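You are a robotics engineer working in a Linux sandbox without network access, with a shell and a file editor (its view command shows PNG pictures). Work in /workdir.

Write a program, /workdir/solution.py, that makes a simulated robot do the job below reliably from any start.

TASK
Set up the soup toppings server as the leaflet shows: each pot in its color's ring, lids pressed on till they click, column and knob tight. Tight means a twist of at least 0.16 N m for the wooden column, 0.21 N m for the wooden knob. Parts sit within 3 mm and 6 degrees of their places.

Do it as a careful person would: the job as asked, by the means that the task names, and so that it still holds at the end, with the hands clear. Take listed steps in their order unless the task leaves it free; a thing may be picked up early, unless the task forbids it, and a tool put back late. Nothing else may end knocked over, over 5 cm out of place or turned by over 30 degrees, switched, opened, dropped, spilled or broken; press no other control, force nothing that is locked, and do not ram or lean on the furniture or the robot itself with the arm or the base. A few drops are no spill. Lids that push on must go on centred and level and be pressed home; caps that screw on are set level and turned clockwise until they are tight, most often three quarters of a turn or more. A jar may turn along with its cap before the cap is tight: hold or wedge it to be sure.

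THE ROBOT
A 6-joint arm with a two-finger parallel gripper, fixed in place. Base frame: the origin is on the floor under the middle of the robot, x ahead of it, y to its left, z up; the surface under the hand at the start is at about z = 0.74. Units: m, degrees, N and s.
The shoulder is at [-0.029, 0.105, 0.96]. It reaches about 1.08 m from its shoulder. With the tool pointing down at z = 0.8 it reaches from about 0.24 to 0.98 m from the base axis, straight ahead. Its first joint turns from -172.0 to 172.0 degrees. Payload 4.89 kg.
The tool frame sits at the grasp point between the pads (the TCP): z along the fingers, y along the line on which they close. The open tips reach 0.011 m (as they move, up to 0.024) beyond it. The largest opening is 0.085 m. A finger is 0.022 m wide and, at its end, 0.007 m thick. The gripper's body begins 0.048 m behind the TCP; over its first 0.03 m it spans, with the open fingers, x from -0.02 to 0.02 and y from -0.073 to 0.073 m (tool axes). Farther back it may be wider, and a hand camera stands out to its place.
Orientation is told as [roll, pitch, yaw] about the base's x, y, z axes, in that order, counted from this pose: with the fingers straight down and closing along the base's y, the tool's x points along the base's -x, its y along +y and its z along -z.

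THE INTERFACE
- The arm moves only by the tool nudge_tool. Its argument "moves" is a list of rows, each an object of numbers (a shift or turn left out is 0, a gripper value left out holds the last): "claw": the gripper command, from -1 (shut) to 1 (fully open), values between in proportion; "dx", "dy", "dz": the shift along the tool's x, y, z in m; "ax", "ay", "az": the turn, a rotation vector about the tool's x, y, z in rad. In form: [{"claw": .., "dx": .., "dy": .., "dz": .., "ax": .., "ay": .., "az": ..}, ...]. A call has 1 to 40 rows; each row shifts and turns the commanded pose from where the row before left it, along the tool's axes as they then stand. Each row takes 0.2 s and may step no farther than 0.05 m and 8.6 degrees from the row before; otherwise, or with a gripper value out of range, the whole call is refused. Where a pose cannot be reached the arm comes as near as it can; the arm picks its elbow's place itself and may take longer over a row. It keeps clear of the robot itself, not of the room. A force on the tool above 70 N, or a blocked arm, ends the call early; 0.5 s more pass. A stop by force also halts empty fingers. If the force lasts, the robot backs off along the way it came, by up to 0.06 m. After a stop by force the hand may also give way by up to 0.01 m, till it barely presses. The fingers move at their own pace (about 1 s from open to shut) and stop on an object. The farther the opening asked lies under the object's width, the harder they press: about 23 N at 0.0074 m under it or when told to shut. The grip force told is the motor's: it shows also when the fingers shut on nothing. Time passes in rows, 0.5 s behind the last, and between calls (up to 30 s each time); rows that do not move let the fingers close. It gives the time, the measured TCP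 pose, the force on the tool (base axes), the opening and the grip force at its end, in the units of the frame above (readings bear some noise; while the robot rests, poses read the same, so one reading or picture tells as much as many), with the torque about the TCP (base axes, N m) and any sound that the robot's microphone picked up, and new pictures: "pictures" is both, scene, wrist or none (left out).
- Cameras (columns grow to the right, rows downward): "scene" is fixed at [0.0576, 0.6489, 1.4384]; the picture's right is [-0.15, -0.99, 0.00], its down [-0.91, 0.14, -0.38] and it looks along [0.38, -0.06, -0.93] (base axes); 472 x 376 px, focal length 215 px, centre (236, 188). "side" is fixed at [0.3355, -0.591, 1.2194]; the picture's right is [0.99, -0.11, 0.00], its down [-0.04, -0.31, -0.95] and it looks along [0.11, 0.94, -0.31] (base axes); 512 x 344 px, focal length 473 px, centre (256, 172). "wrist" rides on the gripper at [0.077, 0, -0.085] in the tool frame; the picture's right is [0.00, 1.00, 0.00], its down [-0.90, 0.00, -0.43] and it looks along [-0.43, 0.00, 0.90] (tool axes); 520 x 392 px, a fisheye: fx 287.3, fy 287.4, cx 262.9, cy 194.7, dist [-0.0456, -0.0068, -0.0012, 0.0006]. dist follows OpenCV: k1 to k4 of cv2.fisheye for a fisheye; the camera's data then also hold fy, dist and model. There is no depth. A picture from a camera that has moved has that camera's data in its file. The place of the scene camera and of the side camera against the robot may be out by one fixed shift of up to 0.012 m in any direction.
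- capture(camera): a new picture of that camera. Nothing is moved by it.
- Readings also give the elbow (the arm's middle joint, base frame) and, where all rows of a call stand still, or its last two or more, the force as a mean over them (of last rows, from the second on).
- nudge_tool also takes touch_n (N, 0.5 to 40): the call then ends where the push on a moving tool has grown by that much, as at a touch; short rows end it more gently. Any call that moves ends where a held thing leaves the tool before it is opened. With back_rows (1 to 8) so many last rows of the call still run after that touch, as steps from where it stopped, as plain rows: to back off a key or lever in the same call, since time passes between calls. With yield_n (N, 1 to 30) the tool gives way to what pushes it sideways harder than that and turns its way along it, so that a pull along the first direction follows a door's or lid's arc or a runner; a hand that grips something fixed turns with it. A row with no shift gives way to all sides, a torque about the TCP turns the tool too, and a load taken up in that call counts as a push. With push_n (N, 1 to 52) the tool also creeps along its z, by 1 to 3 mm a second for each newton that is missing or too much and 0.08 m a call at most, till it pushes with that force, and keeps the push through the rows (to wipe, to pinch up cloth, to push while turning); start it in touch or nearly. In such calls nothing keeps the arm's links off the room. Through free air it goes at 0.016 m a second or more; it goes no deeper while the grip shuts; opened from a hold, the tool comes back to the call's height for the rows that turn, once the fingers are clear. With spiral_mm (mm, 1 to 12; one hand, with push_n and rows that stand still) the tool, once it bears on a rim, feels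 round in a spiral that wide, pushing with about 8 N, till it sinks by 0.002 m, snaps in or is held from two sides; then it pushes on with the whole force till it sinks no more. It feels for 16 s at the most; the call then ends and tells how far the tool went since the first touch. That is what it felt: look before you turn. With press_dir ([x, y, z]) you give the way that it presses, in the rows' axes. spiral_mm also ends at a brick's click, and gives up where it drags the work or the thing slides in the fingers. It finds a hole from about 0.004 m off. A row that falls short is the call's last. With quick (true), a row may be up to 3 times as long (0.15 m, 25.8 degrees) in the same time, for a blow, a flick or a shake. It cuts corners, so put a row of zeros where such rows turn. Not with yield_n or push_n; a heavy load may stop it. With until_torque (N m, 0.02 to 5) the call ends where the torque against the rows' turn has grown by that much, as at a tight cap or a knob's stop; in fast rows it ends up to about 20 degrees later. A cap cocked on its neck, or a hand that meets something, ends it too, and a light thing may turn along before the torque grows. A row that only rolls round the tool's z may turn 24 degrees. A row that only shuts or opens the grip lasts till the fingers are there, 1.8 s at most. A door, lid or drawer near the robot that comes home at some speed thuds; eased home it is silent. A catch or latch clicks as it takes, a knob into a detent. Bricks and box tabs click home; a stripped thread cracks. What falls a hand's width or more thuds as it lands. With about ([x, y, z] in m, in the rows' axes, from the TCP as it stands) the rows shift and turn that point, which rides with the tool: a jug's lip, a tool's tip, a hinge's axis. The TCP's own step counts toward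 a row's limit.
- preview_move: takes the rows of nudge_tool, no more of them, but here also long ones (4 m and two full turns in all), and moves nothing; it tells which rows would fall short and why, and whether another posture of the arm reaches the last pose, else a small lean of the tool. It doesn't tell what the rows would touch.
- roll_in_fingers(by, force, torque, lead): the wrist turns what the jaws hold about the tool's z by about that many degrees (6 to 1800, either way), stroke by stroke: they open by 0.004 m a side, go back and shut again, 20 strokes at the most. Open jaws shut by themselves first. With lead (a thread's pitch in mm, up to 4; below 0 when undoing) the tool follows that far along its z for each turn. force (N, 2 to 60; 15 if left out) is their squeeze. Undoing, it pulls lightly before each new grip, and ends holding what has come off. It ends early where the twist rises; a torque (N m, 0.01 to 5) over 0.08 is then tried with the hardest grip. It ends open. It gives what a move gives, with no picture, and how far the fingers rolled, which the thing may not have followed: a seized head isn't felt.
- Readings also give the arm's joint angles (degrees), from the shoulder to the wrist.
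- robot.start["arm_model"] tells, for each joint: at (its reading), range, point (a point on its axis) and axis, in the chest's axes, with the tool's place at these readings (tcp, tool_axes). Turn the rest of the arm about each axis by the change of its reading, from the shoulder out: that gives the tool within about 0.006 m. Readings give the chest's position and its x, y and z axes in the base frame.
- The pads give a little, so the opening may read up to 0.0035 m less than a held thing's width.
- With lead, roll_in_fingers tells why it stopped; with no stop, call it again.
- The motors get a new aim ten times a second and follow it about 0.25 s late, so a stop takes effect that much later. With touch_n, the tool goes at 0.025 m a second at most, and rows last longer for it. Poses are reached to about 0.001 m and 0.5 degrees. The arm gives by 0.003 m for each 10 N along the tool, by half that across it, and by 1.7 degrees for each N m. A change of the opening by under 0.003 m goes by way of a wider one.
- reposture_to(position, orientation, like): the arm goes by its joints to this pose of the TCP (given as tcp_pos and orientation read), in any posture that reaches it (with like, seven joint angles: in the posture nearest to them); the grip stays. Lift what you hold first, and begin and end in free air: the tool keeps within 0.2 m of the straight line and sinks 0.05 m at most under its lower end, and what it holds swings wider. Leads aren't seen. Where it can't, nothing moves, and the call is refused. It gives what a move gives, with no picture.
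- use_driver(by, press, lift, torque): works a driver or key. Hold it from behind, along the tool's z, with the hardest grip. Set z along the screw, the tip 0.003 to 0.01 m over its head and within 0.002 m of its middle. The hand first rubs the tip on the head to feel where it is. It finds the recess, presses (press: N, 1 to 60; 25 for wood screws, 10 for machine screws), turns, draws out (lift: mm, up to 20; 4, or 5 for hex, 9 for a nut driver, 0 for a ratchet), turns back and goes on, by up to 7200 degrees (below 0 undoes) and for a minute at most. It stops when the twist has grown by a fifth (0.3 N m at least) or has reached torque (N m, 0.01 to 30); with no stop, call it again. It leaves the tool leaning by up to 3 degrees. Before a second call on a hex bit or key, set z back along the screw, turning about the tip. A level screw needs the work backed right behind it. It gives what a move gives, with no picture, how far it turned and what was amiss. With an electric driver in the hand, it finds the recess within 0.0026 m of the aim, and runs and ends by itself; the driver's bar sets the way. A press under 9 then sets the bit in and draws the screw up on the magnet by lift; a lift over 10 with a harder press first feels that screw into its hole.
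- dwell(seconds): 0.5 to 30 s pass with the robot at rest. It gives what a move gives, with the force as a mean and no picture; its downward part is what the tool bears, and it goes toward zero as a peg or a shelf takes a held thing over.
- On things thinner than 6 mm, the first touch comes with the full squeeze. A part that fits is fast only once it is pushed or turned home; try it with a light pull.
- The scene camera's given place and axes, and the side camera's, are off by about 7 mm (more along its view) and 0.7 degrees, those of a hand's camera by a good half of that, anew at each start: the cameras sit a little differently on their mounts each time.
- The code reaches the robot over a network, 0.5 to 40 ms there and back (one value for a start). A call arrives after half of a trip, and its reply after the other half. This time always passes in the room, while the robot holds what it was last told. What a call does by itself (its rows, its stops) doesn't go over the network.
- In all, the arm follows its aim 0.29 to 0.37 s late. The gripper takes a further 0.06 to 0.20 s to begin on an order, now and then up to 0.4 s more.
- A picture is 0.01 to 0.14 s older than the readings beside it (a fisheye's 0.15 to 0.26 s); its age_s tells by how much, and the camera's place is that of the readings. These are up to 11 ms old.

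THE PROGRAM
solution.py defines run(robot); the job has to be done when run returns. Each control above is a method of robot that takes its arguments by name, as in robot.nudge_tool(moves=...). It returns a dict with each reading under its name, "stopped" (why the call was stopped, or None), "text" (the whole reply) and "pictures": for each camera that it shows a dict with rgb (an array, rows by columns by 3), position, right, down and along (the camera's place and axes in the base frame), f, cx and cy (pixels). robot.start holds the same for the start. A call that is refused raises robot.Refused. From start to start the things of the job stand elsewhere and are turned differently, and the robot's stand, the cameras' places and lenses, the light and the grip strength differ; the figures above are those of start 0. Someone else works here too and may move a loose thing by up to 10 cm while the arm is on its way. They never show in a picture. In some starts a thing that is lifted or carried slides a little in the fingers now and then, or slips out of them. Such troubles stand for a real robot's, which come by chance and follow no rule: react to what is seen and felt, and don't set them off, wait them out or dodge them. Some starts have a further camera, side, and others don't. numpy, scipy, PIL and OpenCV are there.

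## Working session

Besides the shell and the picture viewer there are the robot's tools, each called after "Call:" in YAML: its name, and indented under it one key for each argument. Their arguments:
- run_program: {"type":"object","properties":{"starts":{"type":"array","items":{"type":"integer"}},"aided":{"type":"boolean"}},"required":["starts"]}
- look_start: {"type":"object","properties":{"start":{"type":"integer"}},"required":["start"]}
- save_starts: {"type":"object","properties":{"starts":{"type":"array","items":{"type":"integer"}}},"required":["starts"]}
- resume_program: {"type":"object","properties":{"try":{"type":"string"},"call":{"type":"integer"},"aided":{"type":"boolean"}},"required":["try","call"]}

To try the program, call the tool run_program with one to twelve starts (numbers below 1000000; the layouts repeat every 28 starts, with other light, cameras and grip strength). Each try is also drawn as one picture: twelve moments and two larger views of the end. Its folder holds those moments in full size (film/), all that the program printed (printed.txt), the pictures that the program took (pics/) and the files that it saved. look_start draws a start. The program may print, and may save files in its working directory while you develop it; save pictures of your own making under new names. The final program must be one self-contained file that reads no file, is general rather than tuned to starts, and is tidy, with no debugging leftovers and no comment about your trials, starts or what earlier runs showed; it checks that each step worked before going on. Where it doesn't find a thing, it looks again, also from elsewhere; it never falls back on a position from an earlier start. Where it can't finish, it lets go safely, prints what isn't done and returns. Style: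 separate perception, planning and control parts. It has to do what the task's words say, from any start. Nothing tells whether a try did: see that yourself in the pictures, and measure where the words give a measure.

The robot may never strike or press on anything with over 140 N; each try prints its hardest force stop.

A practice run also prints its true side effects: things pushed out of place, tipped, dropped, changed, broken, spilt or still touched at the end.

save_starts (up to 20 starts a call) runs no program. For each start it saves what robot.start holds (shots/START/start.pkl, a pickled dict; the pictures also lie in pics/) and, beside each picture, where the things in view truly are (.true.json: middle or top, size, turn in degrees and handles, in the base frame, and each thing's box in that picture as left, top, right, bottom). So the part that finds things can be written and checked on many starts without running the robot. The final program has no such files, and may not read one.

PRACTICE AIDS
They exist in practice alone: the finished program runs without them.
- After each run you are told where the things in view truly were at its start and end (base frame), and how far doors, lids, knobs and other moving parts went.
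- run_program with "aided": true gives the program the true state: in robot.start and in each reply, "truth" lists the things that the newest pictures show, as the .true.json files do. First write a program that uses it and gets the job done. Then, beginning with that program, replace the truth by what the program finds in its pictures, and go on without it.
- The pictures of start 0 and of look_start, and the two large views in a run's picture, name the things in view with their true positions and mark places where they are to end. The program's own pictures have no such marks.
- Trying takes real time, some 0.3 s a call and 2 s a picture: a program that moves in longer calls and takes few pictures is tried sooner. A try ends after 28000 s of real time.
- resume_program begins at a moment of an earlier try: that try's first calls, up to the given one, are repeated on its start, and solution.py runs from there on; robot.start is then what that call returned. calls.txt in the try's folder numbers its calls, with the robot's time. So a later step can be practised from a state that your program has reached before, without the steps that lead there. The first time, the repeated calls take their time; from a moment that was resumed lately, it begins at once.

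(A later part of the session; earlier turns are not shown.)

View /workdir/v/v1.png

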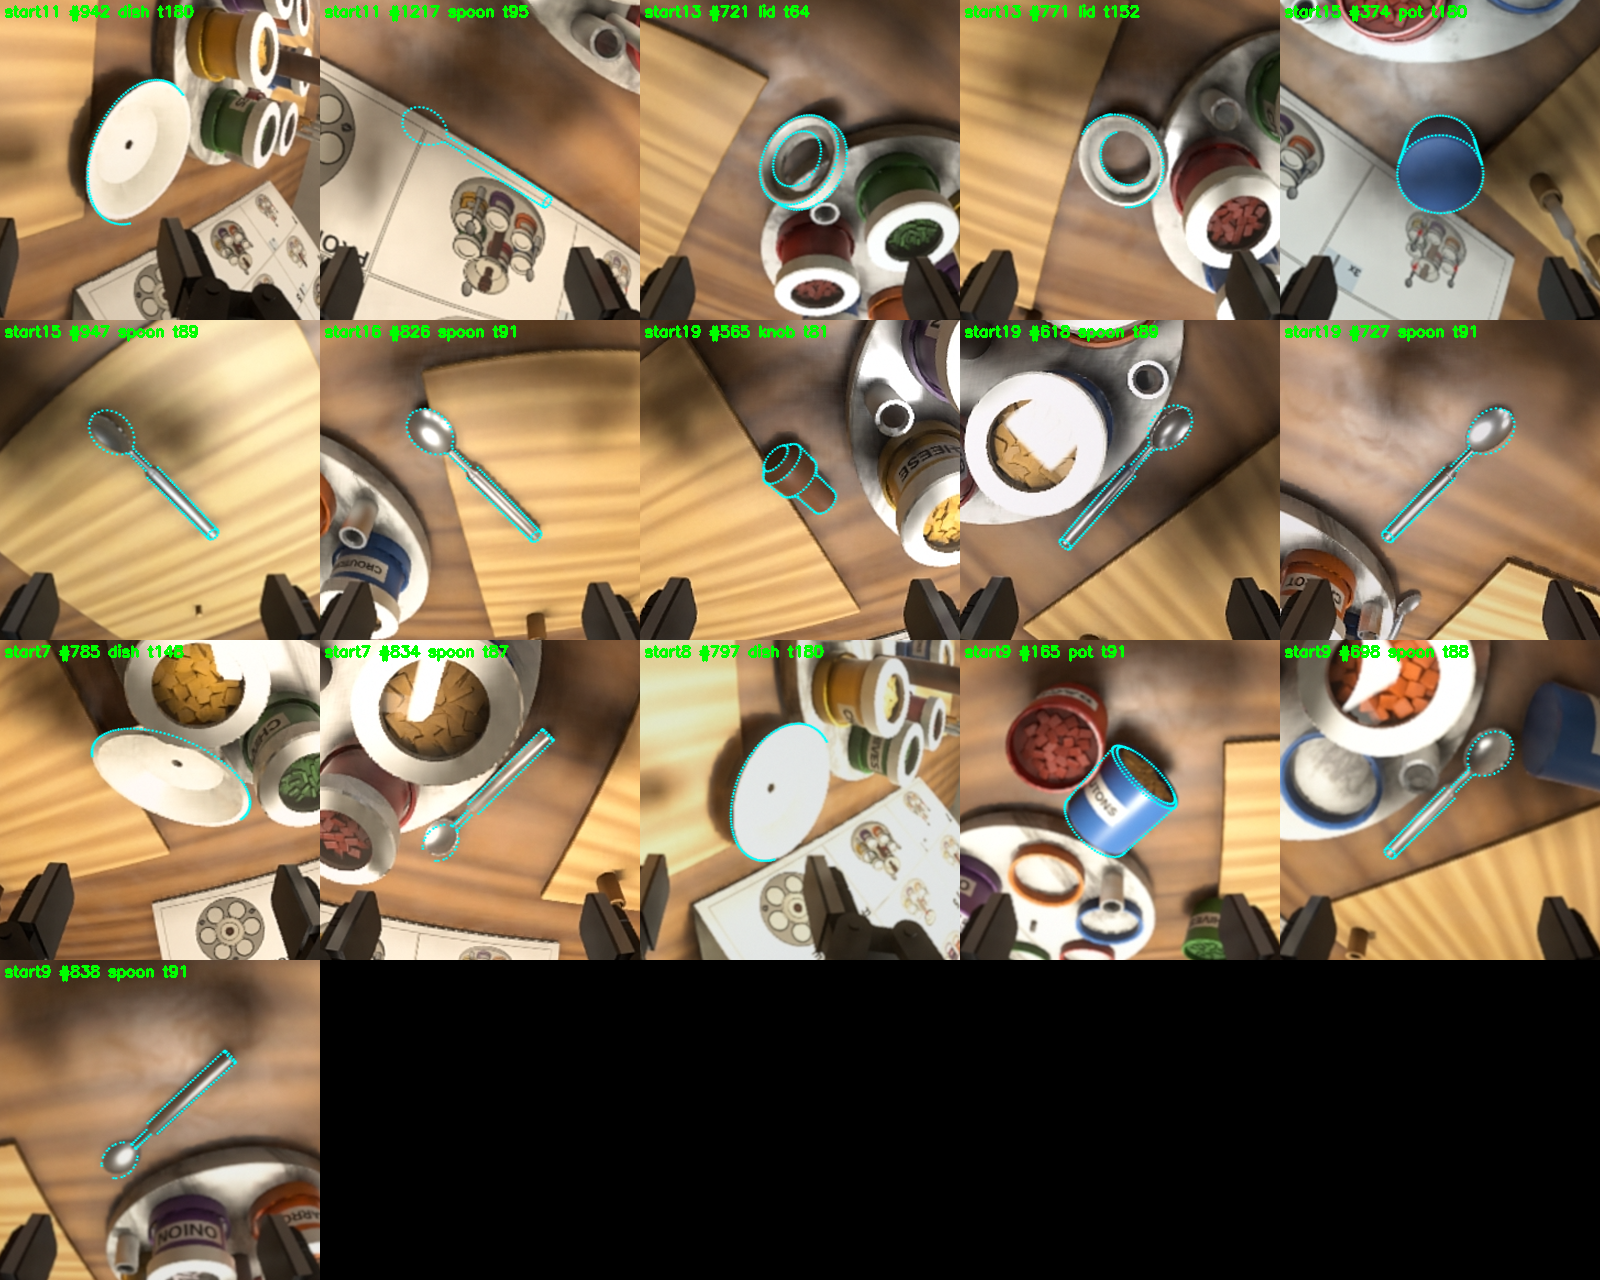

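```bash
cd /workdir; wc -l src/*.py; cat src/a_head.py src/b_geometry.py src/c_parts.py
```

```text
    22 src/a_head.py
   224 src/b_geometry.py
   156 src/c_parts.py
   254 src/d_camera.py
   607 src/e_find.py
   152 src/f_fallen.py
    81 src/g_kinematics.py
   314 src/h_planner.py
   114 src/i_control.py
   193 src/k_lookout.py
   461 src/m_task.py
  2578 total
"""Assembles the soup toppings server in the leaflet's order.

Parts of this file:
  geometry     poses and the shapes of the parts
  perception   finding and measuring the parts in the pictures
  planning     grasps, view points and clearances
  control      arm and gripper moves
  task         the assembly steps, each with its checks

Lengths are in metres, angles in degrees, poses are 4 x 4 matrices in the base frame.
"""
import copy
import dataclasses
import functools
import itertools

import cv2
import numpy as np
from scipy.ndimage import minimum_filter
from scipy.optimize import linear_sum_assignment
from scipy.spatial.transform import Rotation


# ======================================================================================
# Geometry
# ======================================================================================

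UP = np.array([0.0, 0.0, 1.0])


def unit(v):
    v = np.asarray(v, float)
    return v / np.maximum(np.linalg.norm(v, axis=-1, keepdims=True), 1e-12)


def wrap(angle, period=360.0):
    return (angle + period / 2) % period - period / 2


def heading(angle):
    return np.array([np.cos(np.radians(angle)), np.sin(np.radians(angle)), 0.0])


def bearing(v):
    return float(np.degrees(np.arctan2(v[1], v[0])))


def angle_between(a, b):
    return float(np.degrees(np.arccos(np.clip(unit(a) @ unit(b), -1, 1))))


def frame(position=(0, 0, 0), axes=None):
    pose = np.eye(4)
    pose[:3, 3] = position
    if axes is not None:
        pose[:3, :3] = axes
    return pose


def shift(x=0.0, y=0.0, z=0.0):
    return frame((x, y, z))


def turn(axis, angle):
    return frame(axes=Rotation.from_euler(axis, angle, degrees=True).as_matrix())


def swing(a, b):
    """The smallest rotation matrix that takes direction a to direction b."""
    return Rotation.from_rotvec(unit(np.cross(a, b)) * np.radians(angle_between(a, b))).as_matrix()


def along(position, axis):
    """A pose with its z along the axis and its y level."""
    return frame(position) @ turn("z", bearing(axis)) @ turn("y", angle_between(axis, UP))


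def inverse(pose):
    return frame(-pose[:3, :3].T @ pose[:3, 3], pose[:3, :3].T)


def apply(pose, points):
    return np.asarray(points, float) @ pose[:3, :3].T + pose[:3, 3]


def place_of(pose):
    return pose[:3, 3].copy()


def tilt_of(pose):
    return angle_between(pose[:3, 2], UP)


def lean_of(pose):
    """How far the pose's z is from the vertical, either way up."""
    return abs(wrap(tilt_of(pose), 180))


def yaw_of(pose):
    return bearing(pose[:3, 0])


def moved(pose, offset):
    """The pose shifted along the base's axes."""
    return frame(pose[:3, 3] + offset, pose[:3, :3])


def raised(poses, height):
    return shift(z=height) @ poses


def flat_distance(a, b):
    return float(np.hypot(*(np.asarray(a)[:2] - np.asarray(b)[:2])))


def circle(radius, height=0.0, count=24):
    angles = np.linspace(0, 2 * np.pi, count, endpoint=False)
    return np.c_[radius * np.cos(angles), radius * np.sin(angles), np.full(count, height)]


class Shape:
    """A solid of revolution, given by its outline (radius, height) in millimetres.

    rims are the outline's corners that show as circles; sides are the outline's
    segments that show as silhouettes. Both default to all of them. A shape that is
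    not opaque only bounds a slimmer thing beyond its last side, and is taken to hide nothing.
    """

    CELL = 0.00025
    MARGIN = 0.1

    def __init__(self, outline, rims=None, sides=None, opaque=True):
        self.outline, self.opaque = np.array(outline, float) / 1000, opaque
        count = len(outline)
        self.rims = [i for i in range(count) if outline[i][0] > 0] if rims is None else rims
        rising = [i for i in range(count - 1) if outline[i + 1][1] > outline[i][1] and outline[i][0] > 0]
        self.sides = rising if sides is None else sides
        self.radius, self.height = self.outline.max(axis=0)
        self.foot = self.outline[:, 1].min()
        self.hull = np.concatenate([circle(r, h, 16) for r, h in self.outline])
        self.core = self.hull if opaque else self.hull[:16 * (max(self.sides) + 2)]
        cells = (self.outline - (0, self.foot - self.MARGIN)) / self.CELL
        air = np.ones((cells.max(axis=0) + self.MARGIN / self.CELL)[::-1].astype(int), np.uint8)
        cv2.fillPoly(air, [np.round(cells * 16).astype(np.int32)], 0, shift=4)
        self.field = cv2.distanceTransform(air, cv2.DIST_L2, cv2.DIST_MASK_PRECISE) * self.CELL

    @property
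    def overturned(self):
        """The solid's pose when it is turned upside down in its own place."""
        return shift(z=self.height + self.foot) @ turn("x", 180)

    @property
    def stubby(self):
        return self.height < 4 * self.radius

    @functools.cache
    def skin(self, spacing):
        """Points all over the solid's surface; one that is not opaque counts as no thicker than at its foot."""
        corners = np.minimum(self.outline, (self.radius if self.opaque else self.outline[1, 0], np.inf))
        return np.concatenate([circle(r, h, int(2 * np.pi * r / spacing) + 1)
                               for a, b in zip(corners, np.roll(corners, -1, axis=0)) if a[0] + b[0] > 0
                               for r, h in np.linspace(a, b, int(np.linalg.norm(b - a) / spacing) + 1, endpoint=False)])

    def distance(self, points):
        """How far points in the solid's own frame are from it: 0 inside, MARGIN or more if far."""
        r = (np.hypot(points[..., 0], points[..., 1]) / self.CELL + 0.5).astype(int)
        h = ((points[..., 2] - self.foot + self.MARGIN) / self.CELL + 0.5).astype(int)
        rows, cols = self.field.shape
        return self.field[np.clip(h, 0, rows - 1), np.minimum(r, cols - 1)]

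    def hides(self, points, eye):
        """Which points the solid hides from the eye (all in the solid's own frame)."""
        rays = unit(eye - points)
        middle = np.array([0, 0, (self.height + self.foot) / 2])
        reach = np.hypot(self.radius, self.height - middle[2])
        ahead = np.sum((middle - points) * rays, axis=1)
        half = np.sqrt(np.maximum(reach ** 2 - np.sum((middle - points) ** 2, axis=1) + ahead ** 2, 0))
        near = (half > 0) & (ahead + half > 0) & self.opaque
        start = np.maximum(ahead - half, 0)[near, None]
        steps = start + ((ahead + half)[near, None] - start) * np.linspace(0, 1, 48) ** 1.4
        hidden = np.zeros(len(points), bool)
        hidden[near] = self.distance(points[near, None] + steps[..., None] * rays[near, None]).min(axis=1) == 0
        return hidden

    def edges(self, eye, spacing):
        """Points on the edges as seen from the eye, with their tangents and outward directions."""
        found = [np.zeros((3, 0, 3))]
        for i in self.rims:
            r, h = self.outline[i]
            a = np.linspace(0, 2 * np.pi, max(12, int(2 * np.pi * r / spacing)), endpoint=False)
            radial = np.c_[np.cos(a), np.sin(a), 0 * a]
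            before = unit(self.outline[i] - self.outline[i - 1])
            after = unit(self.outline[(i + 1) % len(self.outline)] - self.outline[i])
            out_h, out_r = unit(before + after) * (-1, 1)
            found.append((r * radial + h * UP, np.cross(UP, radial), out_r * radial + abs(out_h) * UP))
        for i in self.sides:
            (r0, h0), (r1, h1) = self.outline[i], self.outline[i + 1]
            slope = (r1 - r0) / (h1 - h0)
            cosine = (r0 + slope * (eye[2] - h0)) / max(np.hypot(eye[0], eye[1]), 1e-9)
            count = int(np.hypot(r1 - r0, h1 - h0) / spacing)
            if abs(cosine) > 0.95 or count < 1:
                continue
            h = h0 + (h1 - h0) * (np.arange(count)[:, None] + 0.5) / count
            for sign in (-1, 1):
                radial = heading(bearing(eye) + sign * np.degrees(np.arccos(cosine)))
                ones = np.ones((count, 1))
                found.append(((r0 + slope * (h - h0)) * radial + h * UP,
                              ones * unit(slope * radial + UP), ones * unit(radial - slope * UP)))
        return [np.concatenate(column) for column in zip(*found)]


class Bowl:
    """Half an ellipsoid that is open toward -y. Like a Shape it gives its edges, but it hides nothing."""

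    def __init__(self, centre, radii):
        self.centre, self.radii = np.array(centre) / 1000, np.array(radii) / 1000

    @staticmethod
    def hides(points, _eye):
        return np.zeros(len(points), bool)

    def edges(self, eye, spacing):
        eye = (eye - self.centre) / self.radii
        ring = circle(1.0, count=int(2 * np.pi * self.radii.max() / spacing))
        back, rim = ring @ swing(UP, eye).T, ring[:, [0, 2, 1]]
        back, rim = back[back[:, 1] > 0], rim[(rim @ eye > 0) | (eye[1] < 0)]
        points, tangents = np.r_[back, rim], np.r_[np.cross(eye, back), np.cross((0, 1, 0), rim)]
        return points * self.radii + self.centre, unit(tangents * self.radii), points


def lying_stance(shape, yaw):
    """The pose of a solid that lies with its middle at the origin and its top toward the yaw."""
    return turn("z", yaw) @ turn("y", 90) @ shift(z=-shape.height / 2)


def tube(inner, outer, height, **options):
    return Shape([(inner, 0), (outer, 0), (outer, height), (inner, height)], **options)


def body_of(shape):
    """A body is a list of shapes, each with its pose in the body."""
    return [(shape, np.eye(4))]


def solids_of(body, pose):
    return [(shape, pose @ local) for shape, local in body]


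# ======================================================================================
# The parts and the scene
# ======================================================================================

# The server's frame lies in the middle of its top, with x toward the yellow ring.
# In the leaflet the pots' labels face its -y, and the spoons' bowls spread along its x.
TABLE_GUESS = 0.74
BOARD = 0.008
SLAB_HEIGHT = 0.022
SLAB = Shape([(0, -22), (113, -22), (113, -1), (112.2, 0), (0, 0)], rims=[3], sides=[])
STUD = Shape([(0, 0), (2.5, 0), (2.5, 10), (0, 10)], rims=[], sides=[])
RING = tube(26, 29.3, 10)
SOCKET = tube(6.2, 8.5, 28, rims=[2, 3])
RING_PLACES = [shift(*0.0732 * heading(60 * i)) for i in range(6)]
SOCKET_PLACES = [shift(*0.0982 * heading(90 + 120 * i)) for i in range(3)]
SERVER = body_of(SLAB) + body_of(STUD) + [(RING, p) for p in RING_PLACES] + [(SOCKET, p) for p in SOCKET_PLACES]
HUES = {"yellow": 42, "green": 112, "red": 359, "blue": 216, "orange": 22, "purple": 288}

# Each part's frame lies in the middle of its foot.
SHAPES = {
    "pot": Shape([(0, 0), (25, 0), (24.9, 46.2), (22.6, 47.5), (22.6, 42), (0, 42)], rims=[1, 2, 3], sides=[1]),
    "lid": Shape([(26, 0), (29.3, 0), (29.3, 1), (29.3, 9), (28.5, 9.7), (17.5, 9.7), (17.5, 8), (26, 8)],
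                 rims=[2, 4, 5], sides=[2]),
    "column": Shape([(0, 0), (12, 0), (12, 105), (2.5, 105), (2.5, 121), (0, 121)], rims=[1, 2, 4]),
    "dish": Shape([(3.3, 0), (34, 0), (50.2, 22), (46, 22), (30, 4), (3.3, 4)], rims=[2, 5], sides=[]),
    "knob": Shape([(0, 0), (9, 0), (9, 20), (14, 27), (14, 41), (9, 46), (0, 46)], rims=[1, 3, 4, 5]),
    "spoon": Shape([(0, 0), (4.4, 0), (4.4, 66), (2, 68), (2, 84), (11.5, 93), (11.5, 106), (0, 115)],
                   rims=[1], sides=[1, 3], opaque=False),
}
# Seen from above, a spoon that lies shows its bowl's full width.
FLAT_SPOON = Shape([(0, 0), (4.4, 0), (4.4, 66), (2, 68), (2, 85), (6.3, 88), (9.3, 93), (10.6, 98), (10.6, 103),
                    (9.3, 108), (6.3, 112.5), (0, 115.3)], rims=[1], sides=[1, 3, 4, 5, 6, 7, 8, 9, 10], opaque=False)
COUNTS = {"pot": 6, "lid": 6, "dish": 1, "column": 1, "spoon": 3, "knob": 1}
RING_PLAY = 0.001
LID_SEAT = 0.0402
STACK_SEATS = {"column": 0.0, "dish": 0.105, "knob": 0.109}
THREAD_PITCH = 0.001
HOLDER = tube(6.3, 8.8, 28, rims=[1, 2, 3], sides=[1])
LABEL_ARC = 118.0
BOWL = Bowl((0, -2.3, 100.3), (11, 4.1, 15))

# The leaflet's frame lies in the middle of its lower edge, with x pointing behind it.
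LEAFLET_WIDTH, LEAFLET_LENGTH = 0.42, 0.305
LEAFLET_SLOPE = turn("y", 29.0)[:3, 2]


@dataclasses.dataclass(eq=False)
class Part:
    kind: str
    pose: np.ndarray
    colour: str = ""
    views: list = dataclasses.field(default_factory=list)
    match: float = 0.0
    in_holder: bool = False
    placed: bool = False
    strayed: bool = False    # it has been found elsewhere, and may be either way up
    perched: bool = False    # it rests on or against another thing, at any slant

    @property
    def name(self):
        return f"{self.colour} {self.kind}".strip()

    @property
    def shape(self):
        return SHAPES[self.kind]

    @property
    def body(self):
        if self.kind == "spoon" and (self.lying or self.perched):
            return body_of(FLAT_SPOON)
        return body_of(self.shape) + (body_of(HOLDER) if self.in_holder else [])

    @property
    def middle(self):
        return apply(self.pose, self.shape.height / 2 * UP)

    @property
    def lowest(self):
        return apply(self.pose, self.shape.core)[:, 2].min()

    @property
    def lying(self):
        return lean_of(self.pose) > 45

    @property
    def upside_down(self):
        return tilt_of(self.pose) > 135


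@dataclasses.dataclass
class Scene:
    """What is known of the things on the table."""
    server: np.ndarray
    leaflet: np.ndarray = None
    parts: list = dataclasses.field(default_factory=list)
    holders: list = dataclasses.field(default_factory=list)      # where spoons have been taken from
    clearings: list = dataclasses.field(default_factory=list)    # where broad parts have stood level

    @property
    def table(self):
        return self.server[2, 3] - SLAB_HEIGHT

    def all_of(self, kind):
        return [part for part in self.parts if part.kind == kind]

    def loose(self, kind):
        return [part for part in self.all_of(kind) if not part.placed]

    def move_server(self, pose):
        for part in self.parts:
            if part.placed:
                part.pose = pose @ inverse(self.server) @ part.pose
        self.server = pose

    def vacate(self, part):
        """Notes that the part is gone from its place, which is now free."""
        if part.in_holder:
            self.holders.append(part.pose)
        elif part.shape.radius > 0.02 and lean_of(part.pose) < 1 and part.lowest < self.table + BOARD + 0.002:
            self.clearings.append(shift(*part.pose[:2, 3], part.lowest))
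        part.in_holder, part.placed, part.perched, part.views = False, False, False, []

    def solids(self, without=None):
        found = solids_of(SERVER, self.server)
        for part in self.parts:
            if part is not without:
                found += solids_of(part.body, part.pose)
        return found + [(HOLDER, pose) for pose in self.holders]

    def leaflet_distance(self, points):
        """How far points are from the leaflet, which stands like a tent."""
        if self.leaflet is None:
            return np.full(points.shape[:-1], np.inf)
        x, y, z = np.moveaxis(apply(inverse(self.leaflet), points), -1, 0)
        back, _, top = LEAFLET_LENGTH * LEAFLET_SLOPE
        face = (np.abs(x - back) - back) * LEAFLET_SLOPE[2] + z * LEAFLET_SLOPE[0]
        return np.hypot(np.maximum(np.maximum(face, z - top), 0), np.maximum(np.abs(y) - LEAFLET_WIDTH / 2, 0))


def fingertip_reach(opening):
    """How far the fingertips stand beyond the TCP; they advance as the linkage closes."""
    return float(np.interp(opening, [0, 0.024, 0.049, 0.058, 0.07, 0.085],
                           [0.0243, 0.0240, 0.0212, 0.0193, 0.0162, 0.0108]))


def gripper_boxes(opening):
    """Boxes (low corner, high corner) in the tool frame that cover what the gripper hides."""
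    half, tip = opening / 2, fingertip_reach(opening)
    boxes = [((-0.038, -0.04, -0.14), (0.038, 0.04, -0.095)), ((-0.021, -0.073, -0.095), (0.021, 0.073, -0.05))]
    for y0, y1, x, z0, z1 in ((half + 0.0005, half + 0.009, 0.012, tip - 0.04, tip + 0.001),
                              (half + 0.002, half + 0.016, 0.012, tip - 0.04, tip - 0.006),
                              (half * 0.7, half + 0.033, 0.017, -0.06, tip - 0.038)):
        boxes += [((-x, y0, z0), (x, y1, z1)), ((-x, -y1, z0), (x, -y0, z1))]
    return np.array(boxes)
```

```bash
cd /workdir; cat src/m_task.py
```

```text
# ======================================================================================
# Task: handling the parts
# ======================================================================================

# Where a part is tried, one place after the other, if it does not go in at once; in units of its play.
SEARCH_PATTERN = [np.zeros(3)] + [r * heading(a) for r, first in ((1, 0), (2, 30))
                                  for a in first + np.array([0, 180, 60, 240, 120, 300])]


class Fitter(Lookout):
    """Takes a part, sets it in its place, and makes sure that it sits there."""

    ATTEMPTS = 6

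    def install(self, part, seat_in_server):
        """Brings the part to its seat, which is given in the server's frame."""
        for _ in range(self.ATTEMPTS):
            try:
                turned = self.pick_up(part, self.scene.server @ seat_in_server)
                if not self.set_in(seat_in_server @ turned):
                    print(f"The {part.name} does not go in; taking it anew.")
                    self.put_aside()
                elif (part.kind == "lid" and self.arm.snapped) or self.check_seated(part):
                    return
                else:
                    print(f"The {part.name} does not sit right; taking it again.")
            except Dropped:
                print(f"The {part.name} slipped out of the fingers; looking for it.")
                self.find_dropped(part, self.scene.server @ seat_in_server)
        raise Trouble(f"the {part.name} does not stay in its place")

    def find_dropped(self, part, seat):
        """Finds the part that has left the fingers; it may have come down on its seat, or back into its holder."""
        last, holders = place_of(self.arm.pose @ self.hold), self.scene.holders
        way_back = place_of(part.pose) - last
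        self.note_hold()
        self.arm.set_opening(HANDLING[part.kind].release)
        self.withdraw()
        if flat_distance(last, place_of(seat)) < 0.01:
            part.pose = raised(seat, HANDLING[part.kind].thread)
            if self.check_seated(part):
                part.placed = False
                return
        if part.kind == "spoon" and holders and flat_distance(last, place_of(holders[-1])) < 0.03:
            part.pose, part.in_holder = holders.pop(), True
        else:
            # The hand has gone on a little since the part fell.
            part.pose = shift(*last[:2], self.scene.table)
            self.search(part, last + unit(way_back) * min(np.linalg.norm(way_back), 0.05))

    def pick_up(self, part, seat):
        """Takes the part so that it can go to its seat; returns how it will be turned there.

        Where no grip does that, the part is first stood, or else laid, on a clearing and taken anew.
        """
        searched = False
        for _ in range(6):
            grip = self.take(part, seat, "seat")
            if grip:
                return grip.turn
            for purpose in ("stand", "lay"):
                clearing = self.planner.choose_clearing(part, purpose)
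                grip = self.take(part, clearing, purpose)
                if grip:
                    self.set_down(clearing, grip.turn)
                    break
            else:
                if searched:
                    break
                self.search(part, part.middle)
                searched = True
        raise Trouble(f"the {part.name} cannot be gripped where it is")

    def take(self, part, seat, purpose):
        """Grips and lifts the part; returns the grip, or None if none suits the seat."""
        shunned = []
        for _ in range(self.ATTEMPTS):
            grip = self.planner.choose_grip(part, seat, self.arm.pose, shunned, purpose)
            if grip and not self.inspect(part, grip):
                print(f"The {part.name} is not where it was; looking for it.")
                self.search(part, part.middle)
                continue
            grip = self.planner.choose_grip(part, seat, self.arm.pose, shunned, purpose)
            if not grip:
                return None
            if self.grasp(part, part.pose @ grip.tool, grip.opening):
                self.note_taken(part, grip)
                if not (purpose == "seat" and self.is_on_thread(seat)):
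                    self.arm.move(raised(self.arm.pose, LIFT), step=0.012)
                return grip
            shunned.append(part.pose @ grip.tool)
            if len(shunned) == 3:
                self.search(part, part.middle)
                shunned = []
        raise Trouble(f"the fingers get no hold on the {part.name}")

    def inspect(self, part, grip):
        """Measures the part from close by, on the way to the grip; returns whether it is still there."""
        if part.kind == "spoon" and not (part.in_holder or part.lying or part.perched):
            return self.check_spoon(part)
        approach = part.pose @ grip.tool @ shift(z=-STANDOFF)
        if part.kind == "spoon" or part.lying or part.perched or angle_between(approach[:3, 2], -UP) > 52:
            views = self.close_views(part)
        else:
            poses = self.planner.beside(approach, grip.opening, self.arm.pose), approach
            wide = max(grip.opening, 0.06)
            views = [self.look_from(pose, wide if self.planner.is_free(pose, wide) else grip.opening)
                     for pose in poses if pose is not None]
        return self.confirm(part, views)

    def grasp(self, part, tool, opening):
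        """Goes down to the tool pose and shuts the fingers; returns whether they hold the part."""
        arm, approach = self.arm, tool @ shift(z=-STANDOFF)
        self.travel(approach, opening)
        if not arm.move(tool @ shift(z=-0.005), step=0.005, touch_n=3):
            arm.settle(tool, within=0.0009, touch_n=4)
        if np.linalg.norm(place_of(arm.pose) - place_of(tool)) < (0.004 if part.lying else 0.0022):
            # A lying spoon is so thin that the fingertips must go right down to what it lies on.
            if part.lying and part.kind == "spoon" and arm.slide(-0.004 * UP, step=0.001, touch_n=2):
                arm.slide(0.001 * UP)
            if -0.004 < arm.set_opening(0) - HANDLING[part.kind].width < 0.003:
                return True
            arm.set_opening(opening)
        arm.move(approach, step=0.015)
        return False

    def note_taken(self, part, grip):
        """Notes how the part sits in the fingers, which have centred it."""
        off = apply(inverse(self.arm.pose), place_of(part.pose @ grip.tool))
        self.note_hold(part, moved(inverse(grip.tool), off * (1, 0, 1)))
        self.scene.vacate(part)

    def is_on_thread(self, seat):
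        """Whether the held part is one that screws on, and stands on its stud."""
        handling = HANDLING[self.held.kind]
        near = flat_distance(place_of(self.arm.pose @ self.hold), place_of(seat)) < 0.005
        return handling.tight > 0 and near and self.gap_over(seat) < handling.entry

    def hover(self, seat, height):
        """Brings the held part over the seat and measures how it sits in the fingers; returns the view."""
        view = self.look_from(raised(seat, height) @ inverse(self.hold))
        if self.held.kind != "spoon":
            self.hold = measure_hold(self.held, self.hold, view)
        return view

    def gap_over(self, seat):
        return (self.arm.pose @ self.hold)[2, 3] - seat[2, 3]

    def sink(self, seat, force=3.0):
        """Lowers the held part till it meets something; returns how far over the seat it then is."""
        self.arm.slide(-(max(self.gap_over(seat), 0) + 0.002 + 0.0004 * force) * UP, touch_n=force)
        return self.gap_over(seat)

    def aim_at(self, seat, height):
        self.arm.settle(raised(seat, height) @ inverse(self.hold), point=place_of(self.hold), touch_n=5)

    def set_down(self, clearing, turned):
        """Sets the held part down on a free place, turned as given; an upright spoon goes into a holder."""
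        part, place = self.held, clearing @ turned
        self.hover(place, HANDLING[part.kind].entry + HOVER)
        if part.kind == "spoon" and tilt_of(place) < 45:
            if not self.insert(place):
                raise Trouble("the spoon does not go into a holder")
            self.scene.holders = [pose for pose in self.scene.holders if pose is not clearing]
            part.in_holder = True
        else:
            self.aim_at(place, 0.005)
            self.sink(place)
        self.let_go(place)
        if part.lying:
            part.pose = clearing
            self.search(part, place_of(clearing))

    def put_aside(self):
        """Sets the held part down on a free place."""
        clearing = self.planner.choose_clearing(self.held)
        turned = self.planner.choose_turn(self.held, self.hold, clearing)
        if turned is None:
            raise Trouble(f"there is no place to set the {self.held.name} down")
        self.set_down(clearing, turned)

    def let_go(self, pose):
        """Opens the fingers and draws the hand back; the part is left at the given pose."""
        part = self.held
        part.pose = pose
        self.note_hold()
        self.arm.set_opening(HANDLING[part.kind].release)
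        self.withdraw()

    def withdraw(self):
        clear = self.arm.pose @ shift(z=-STANDOFF)
        if self.arm.move(clear, step=0.018):
            self.arm.move(clear, step=0.018)

    def set_in(self, seat_in_server):
        """Sets the held part into its seat, fastens it as it needs, and lets go; returns whether it went in."""
        part, handling = self.held, HANDLING[self.held.kind]
        if not (self.is_on_thread(self.scene.server @ seat_in_server) or self.bring_in(seat_in_server)):
            return False
        seat = part.pose = self.scene.server @ seat_in_server
        if handling.tight:
            self.screw_down(seat)
        if part.kind == "lid" and not self.arm.snapped:
            self.sink(seat, force=12.0)
        self.let_go(seat)
        if part.kind == "lid":
            self.press_home(part)
        part.placed = True
        return True

    def bring_in(self, seat_in_server):
        """Takes the held part to its seat, wherever the server now stands, and into it; returns whether it is in."""
        handling, misses = HANDLING[self.held.kind], 0
        for _ in range(5):
            seat = self.scene.server @ seat_in_server
            if not self.check_server(self.hover(seat, handling.entry + HOVER)):
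                continue
            if self.insert(seat):
                return True
            self.arm.move(raised(self.arm.pose, HOVER), step=0.012)
            misses += 1
            if misses == 2:
                break
        return False

    def insert(self, seat):
        """Lowers the held part into its seat, feeling for the way in; returns whether it got there."""
        arm, handling = self.arm, HANDLING[self.held.kind]
        arm.sounds = ""
        for offset in SEARCH_PATTERN:
            self.aim_at(moved(seat, handling.play * offset), handling.entry + 0.003)
            unloaded = arm.force()
            gap = self.sink(seat)
            if gap > handling.entry - 0.0025 and handling.tight:
                arm.run_rows([{}, {}, {}], push_n=8, spiral_mm=3)
                gap = self.gap_over(seat)
                if gap > handling.entry - 0.0025 and self.thread_holds(unloaded):
                    return True
            if gap < handling.entry - 0.0025:
                break
        else:
            return False
        for _ in range(6):
            if gap < handling.thread + 0.0013 or arm.snapped:
                break
            aside = (arm.force() - unloaded) * (1, 1, 0)
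            arm.slide(0.0003 * aside * min(1.0, 3.0 / np.linalg.norm(aside)) + 0.0005 * UP)
            gap = self.sink(seat)
        return gap < handling.thread + 0.003 or arm.snapped or handling.tight > 0 or self.is_well_in(seat)

    def is_well_in(self, seat):
        """Whether the held part, which has met something early, is so far in that it may be let go."""
        entry = HANDLING[self.held.kind].entry
        if self.held.kind == "spoon":
            return self.gap_over(seat) < entry - 0.006
        self.hold = measure_hold(self.held, self.hold, self.arm.view())
        pose = self.arm.pose @ self.hold
        return (self.gap_over(seat) < entry - 0.0025 and tilt_of(pose) < 6
                and flat_distance(place_of(pose), place_of(seat)) < 0.003)

    def thread_holds(self, unloaded):
        """Whether the thread has taken the part that is pressed onto it; that is tried with a light pull."""
        self.arm.slide(0.005 * UP, step=0.001)
        if (self.arm.force() - unloaded)[2] > -4:
            return False
        self.arm.slide(-0.003 * UP, step=0.001)
        return True

    def press_home(self, lid):
        """Unless the lid has clicked, presses it with both fingertips on its rim till it does."""
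        arm, opening = self.arm, 0.04
        tips = shift(z=lid.shape.height) @ POINTING_DOWN @ shift(z=-fingertip_reach(opening))
        tools = [tool for tool in lid.pose @ TURNS @ tips if arm.kinematics.reaches(raised(tool, 0.03))]
        nearest = sorted(tools, key=lambda tool: abs(arm.kinematics.roll(tool) - arm.kinematics.roll(arm.pose)))
        for tool, force in zip(nearest[::12], (25, 32, 38)):
            if arm.snapped:
                return
            self.travel(raised(tool, 0.03), opening)
            arm.settle(raised(tool, 0.013), within=0.001)
            arm.slide(-(0.016 + 0.0004 * force) * UP, touch_n=force)
            self.withdraw()
        if not arm.snapped:
            print("A lid was pressed hard but no click was heard.")

    def check_seated(self, part):
        """Whether pictures show the part on its seat; if it sits higher or aslant, its pose is the measured one."""
        if part.kind == "spoon":
            part.placed = self.check_spoon(part)
            return part.placed
        seat, others = part.pose, self.scene.solids(part)
        part.views = [self.arm.view()]
        for stops in ([(40, -10, 0, 0.24)], [(-40, -10, 0, 0.24)], []):
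            pose, match = measure_seated(part, seat, part.views, others)
            off = place_of(pose) - place_of(seat)
            print("SEATED", part.name, np.round(off * 1000, 1), round(match, 2))
            upright = part.kind != "pot" or not part.strayed or roughness(pose, part.views[:1], []) >= ROUGH
            if upright and match > LOOKS[part.kind].match and np.hypot(*off[:2]) < 0.0028 and off[2] < 0.0018:
                return True
            part.views += self.look_at(part.middle, stops)
        seen = measure(part, part.views, others)
        if seen.lowest > seat[2, 3] - 0.003:
            part.pose = seen.pose
        part.placed = False
        return False

    def regrip(self, part, angle):
        """Takes the standing part anew, upright, so that the hand can roll by as much of the angle as may be."""
        arm = self.arm
        tool = self.planner.choose_stroke(part, angle)
        arm.set_opening(HANDLING[part.kind].width + 0.014)
        arm.roll(arm.kinematics.roll(tool) - arm.kinematics.roll(arm.pose))
        arm.settle(tool, within=0.0005)
        unloaded = arm.twist(2)
        if abs(arm.set_opening(0) - HANDLING[part.kind].width) > 0.004:
            raise Trouble(f"the fingers get no hold on the {part.name}")
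        self.hold = inverse(arm.pose) @ part.pose
        return unloaded

    def screw_down(self, seat):
        """Turns the held part down its thread, stroke by stroke, and then tight."""
        arm, part, handling = self.arm, self.held, HANDLING[self.held.kind]
        turned, stops = 0.0, 0
        for stroke in range(14):
            part.pose = raised(seat, max(handling.thread - turned / 360 * THREAD_PITCH, 0))
            if stroke or angle_between(arm.pose[:3, 2], -UP) > 2:
                self.regrip(part, 360)
                arm.slide(-THREAD_PITCH * UP)
            before = arm.kinematics.roll(arm.pose)
            stops = stops + 1 if arm.roll(self.planner.roll_room(part, arm.pose, 360), until_torque=0.1) else 0
            turned += arm.kinematics.roll(arm.pose) - before
            if stops > (0 if turned > 0.5 * 360 * handling.thread / THREAD_PITCH else 2):
                part.pose = seat
                if self.tighten(part):
                    return
        raise Trouble(f"the {part.name} does not get tight")

    def tighten(self, part):
        """Twists in small steps till the wrist feels well over the twist that makes the part tight."""
        arm, tight = self.arm, HANDLING[part.kind].tight
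        unloaded, twists, most = self.regrip(part, 180), [0.0, 0.0], 0.0
        arm.roll(90, pace=3, until_torque=tight)
        while most < 1.6 * tight and len(twists) < 32:
            arm.roll(2.5)
            twists.append(arm.twist(1) - unloaded)
            most = max(most, np.mean(twists[-3:]))
        print("TIGHT", part.name, round(most, 3), round(unloaded, 3), np.round(twists[2:], 2))
        return most > tight + 0.05

    def label_error(self, pot, ring):
        """Measures where the pot stands in its ring; returns by how much its label is turned from the leaflet's way."""
        seat, others = self.scene.server @ ring, self.scene.solids(pot)
        ahead = yaw_of(seat) + 90 - self.bearing_of(pot.middle)
        for asides in ((-55, 55), (180,), (0,)):
            yaws = sorted((wrap(ahead + aside) for aside in asides), key=abs)
            pot.views += self.look_at(pot.middle, [(yaw, -15, 0, 0.2) for yaw in yaws])
            pose, _ = measure_seated(pot, seat, pot.views, others, rise=0.0)
            offset = place_of(pose) - place_of(seat)
            pot.pose = moved(seat, offset * min(0.7, RING_PLAY / (np.linalg.norm(offset) + 1e-9)))
            pose, margin = read_label(pot, pot.views, others)
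            if margin > 3:
                break
        print("LABEL", pot.name, round(wrap(yaw_of(pose) - yaw_of(seat)), 1), round(margin, 1), len(pot.views), np.round(offset * 1000, 1))
        pot.views = []
        return wrap(yaw_of(pose) - yaw_of(seat)) if margin > 1 else 0.0

    def face_label_ahead(self, pot, ring):
        """Turns a pot in its ring till its label faces the way that the leaflet shows."""
        handling = HANDLING[pot.kind]
        for _ in range(4):
            error = self.label_error(pot, ring)
            if abs(error) < 3.5:
                return
            tool = self.planner.choose_stroke(pot, error)
            if self.grasp(pot, tool, handling.width + np.mean(handling.spare)):
                self.arm.roll(self.planner.roll_room(pot, tool, error), pace=10)
                self.arm.set_opening(handling.release)
                self.withdraw()
            if not self.check_seated(pot):
                self.install(pot, ring)


# ======================================================================================
# Task: the leaflet's steps
# ======================================================================================

class Assembly(Fitter):
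    """The steps of the leaflet, in its order."""

    def easiest(self, kind, seat_of):
        """Of the loose parts of this kind, the one that can be gripped best."""
        def cost(part):
            grip = self.planner.choose_grip(part, self.scene.server @ seat_of(part), self.arm.pose)
            return grip.cost if grip else np.inf

        self.need_all(kind)
        return min(self.scene.loose(kind), key=cost)

    def set_pots(self):
        def ring_of(pot):
            return RING_PLACES[list(HUES).index(pot.colour)]

        for _ in range(COUNTS["pot"]):
            pot = self.easiest("pot", ring_of)
            self.install(pot, ring_of(pot))
            self.face_label_ahead(pot, ring_of(pot))

    def press_on_lids(self):
        for pot in self.scene.all_of("pot"):
            seat = inverse(self.scene.server) @ raised(pot.pose, LID_SEAT)
            self.install(self.easiest("lid", lambda _: seat), seat)

    def stack(self, kind):
        self.need_all(kind)
        self.install(self.scene.all_of(kind)[0], shift(z=STACK_SEATS[kind]))

    def set_spoons(self):
        for socket in SOCKET_PLACES:
            spoon = self.easiest("spoon", lambda _: socket)
            for _ in range(3):
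                self.install(spoon, socket)
                if abs(wrap(yaw_of(spoon.pose) - yaw_of(self.scene.server))) < 5:
                    break

    def steps(self):
        return [("finding the parts", self.survey),
                ("the pots in their rings", self.set_pots),
                ("the lids on the pots", self.press_on_lids),
                ("the column", lambda: self.stack("column")),
                ("the dish", lambda: self.stack("dish")),
                ("the knob", lambda: self.stack("knob")),
                ("the spoons in their sockets", self.set_spoons)]

    def stand_clear(self):
        """Sets down whatever is in the hand, and takes the hand up and away from the server."""
        try:
            if self.held and not self.is_on_thread(self.held.pose):
                self.put_aside()
        except Trouble:
            self.arm.carrying = False
            self.sink(shift(z=self.scene.table))
        if self.held:
            self.let_go(self.arm.pose @ self.hold)
        self.travel(self.high_pose(0.42, self.bearing_of(place_of(self.scene.server))))


def run(robot):
    job = Assembly(Arm(robot))
    steps = job.steps()
    for done, (name, step) in enumerate(steps):
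        try:
            step()
        except (Trouble, robot.Refused) as trouble:
            print(f"Stopped: {trouble}. Not done: {', '.join(name for name, _ in steps[done:])}.")
            break
        print(f"Done: {name}.")
    try:
        job.stand_clear()
    except (Trouble, robot.Refused) as trouble:
        print(f"The hand could not be taken clear: {trouble}.")
```

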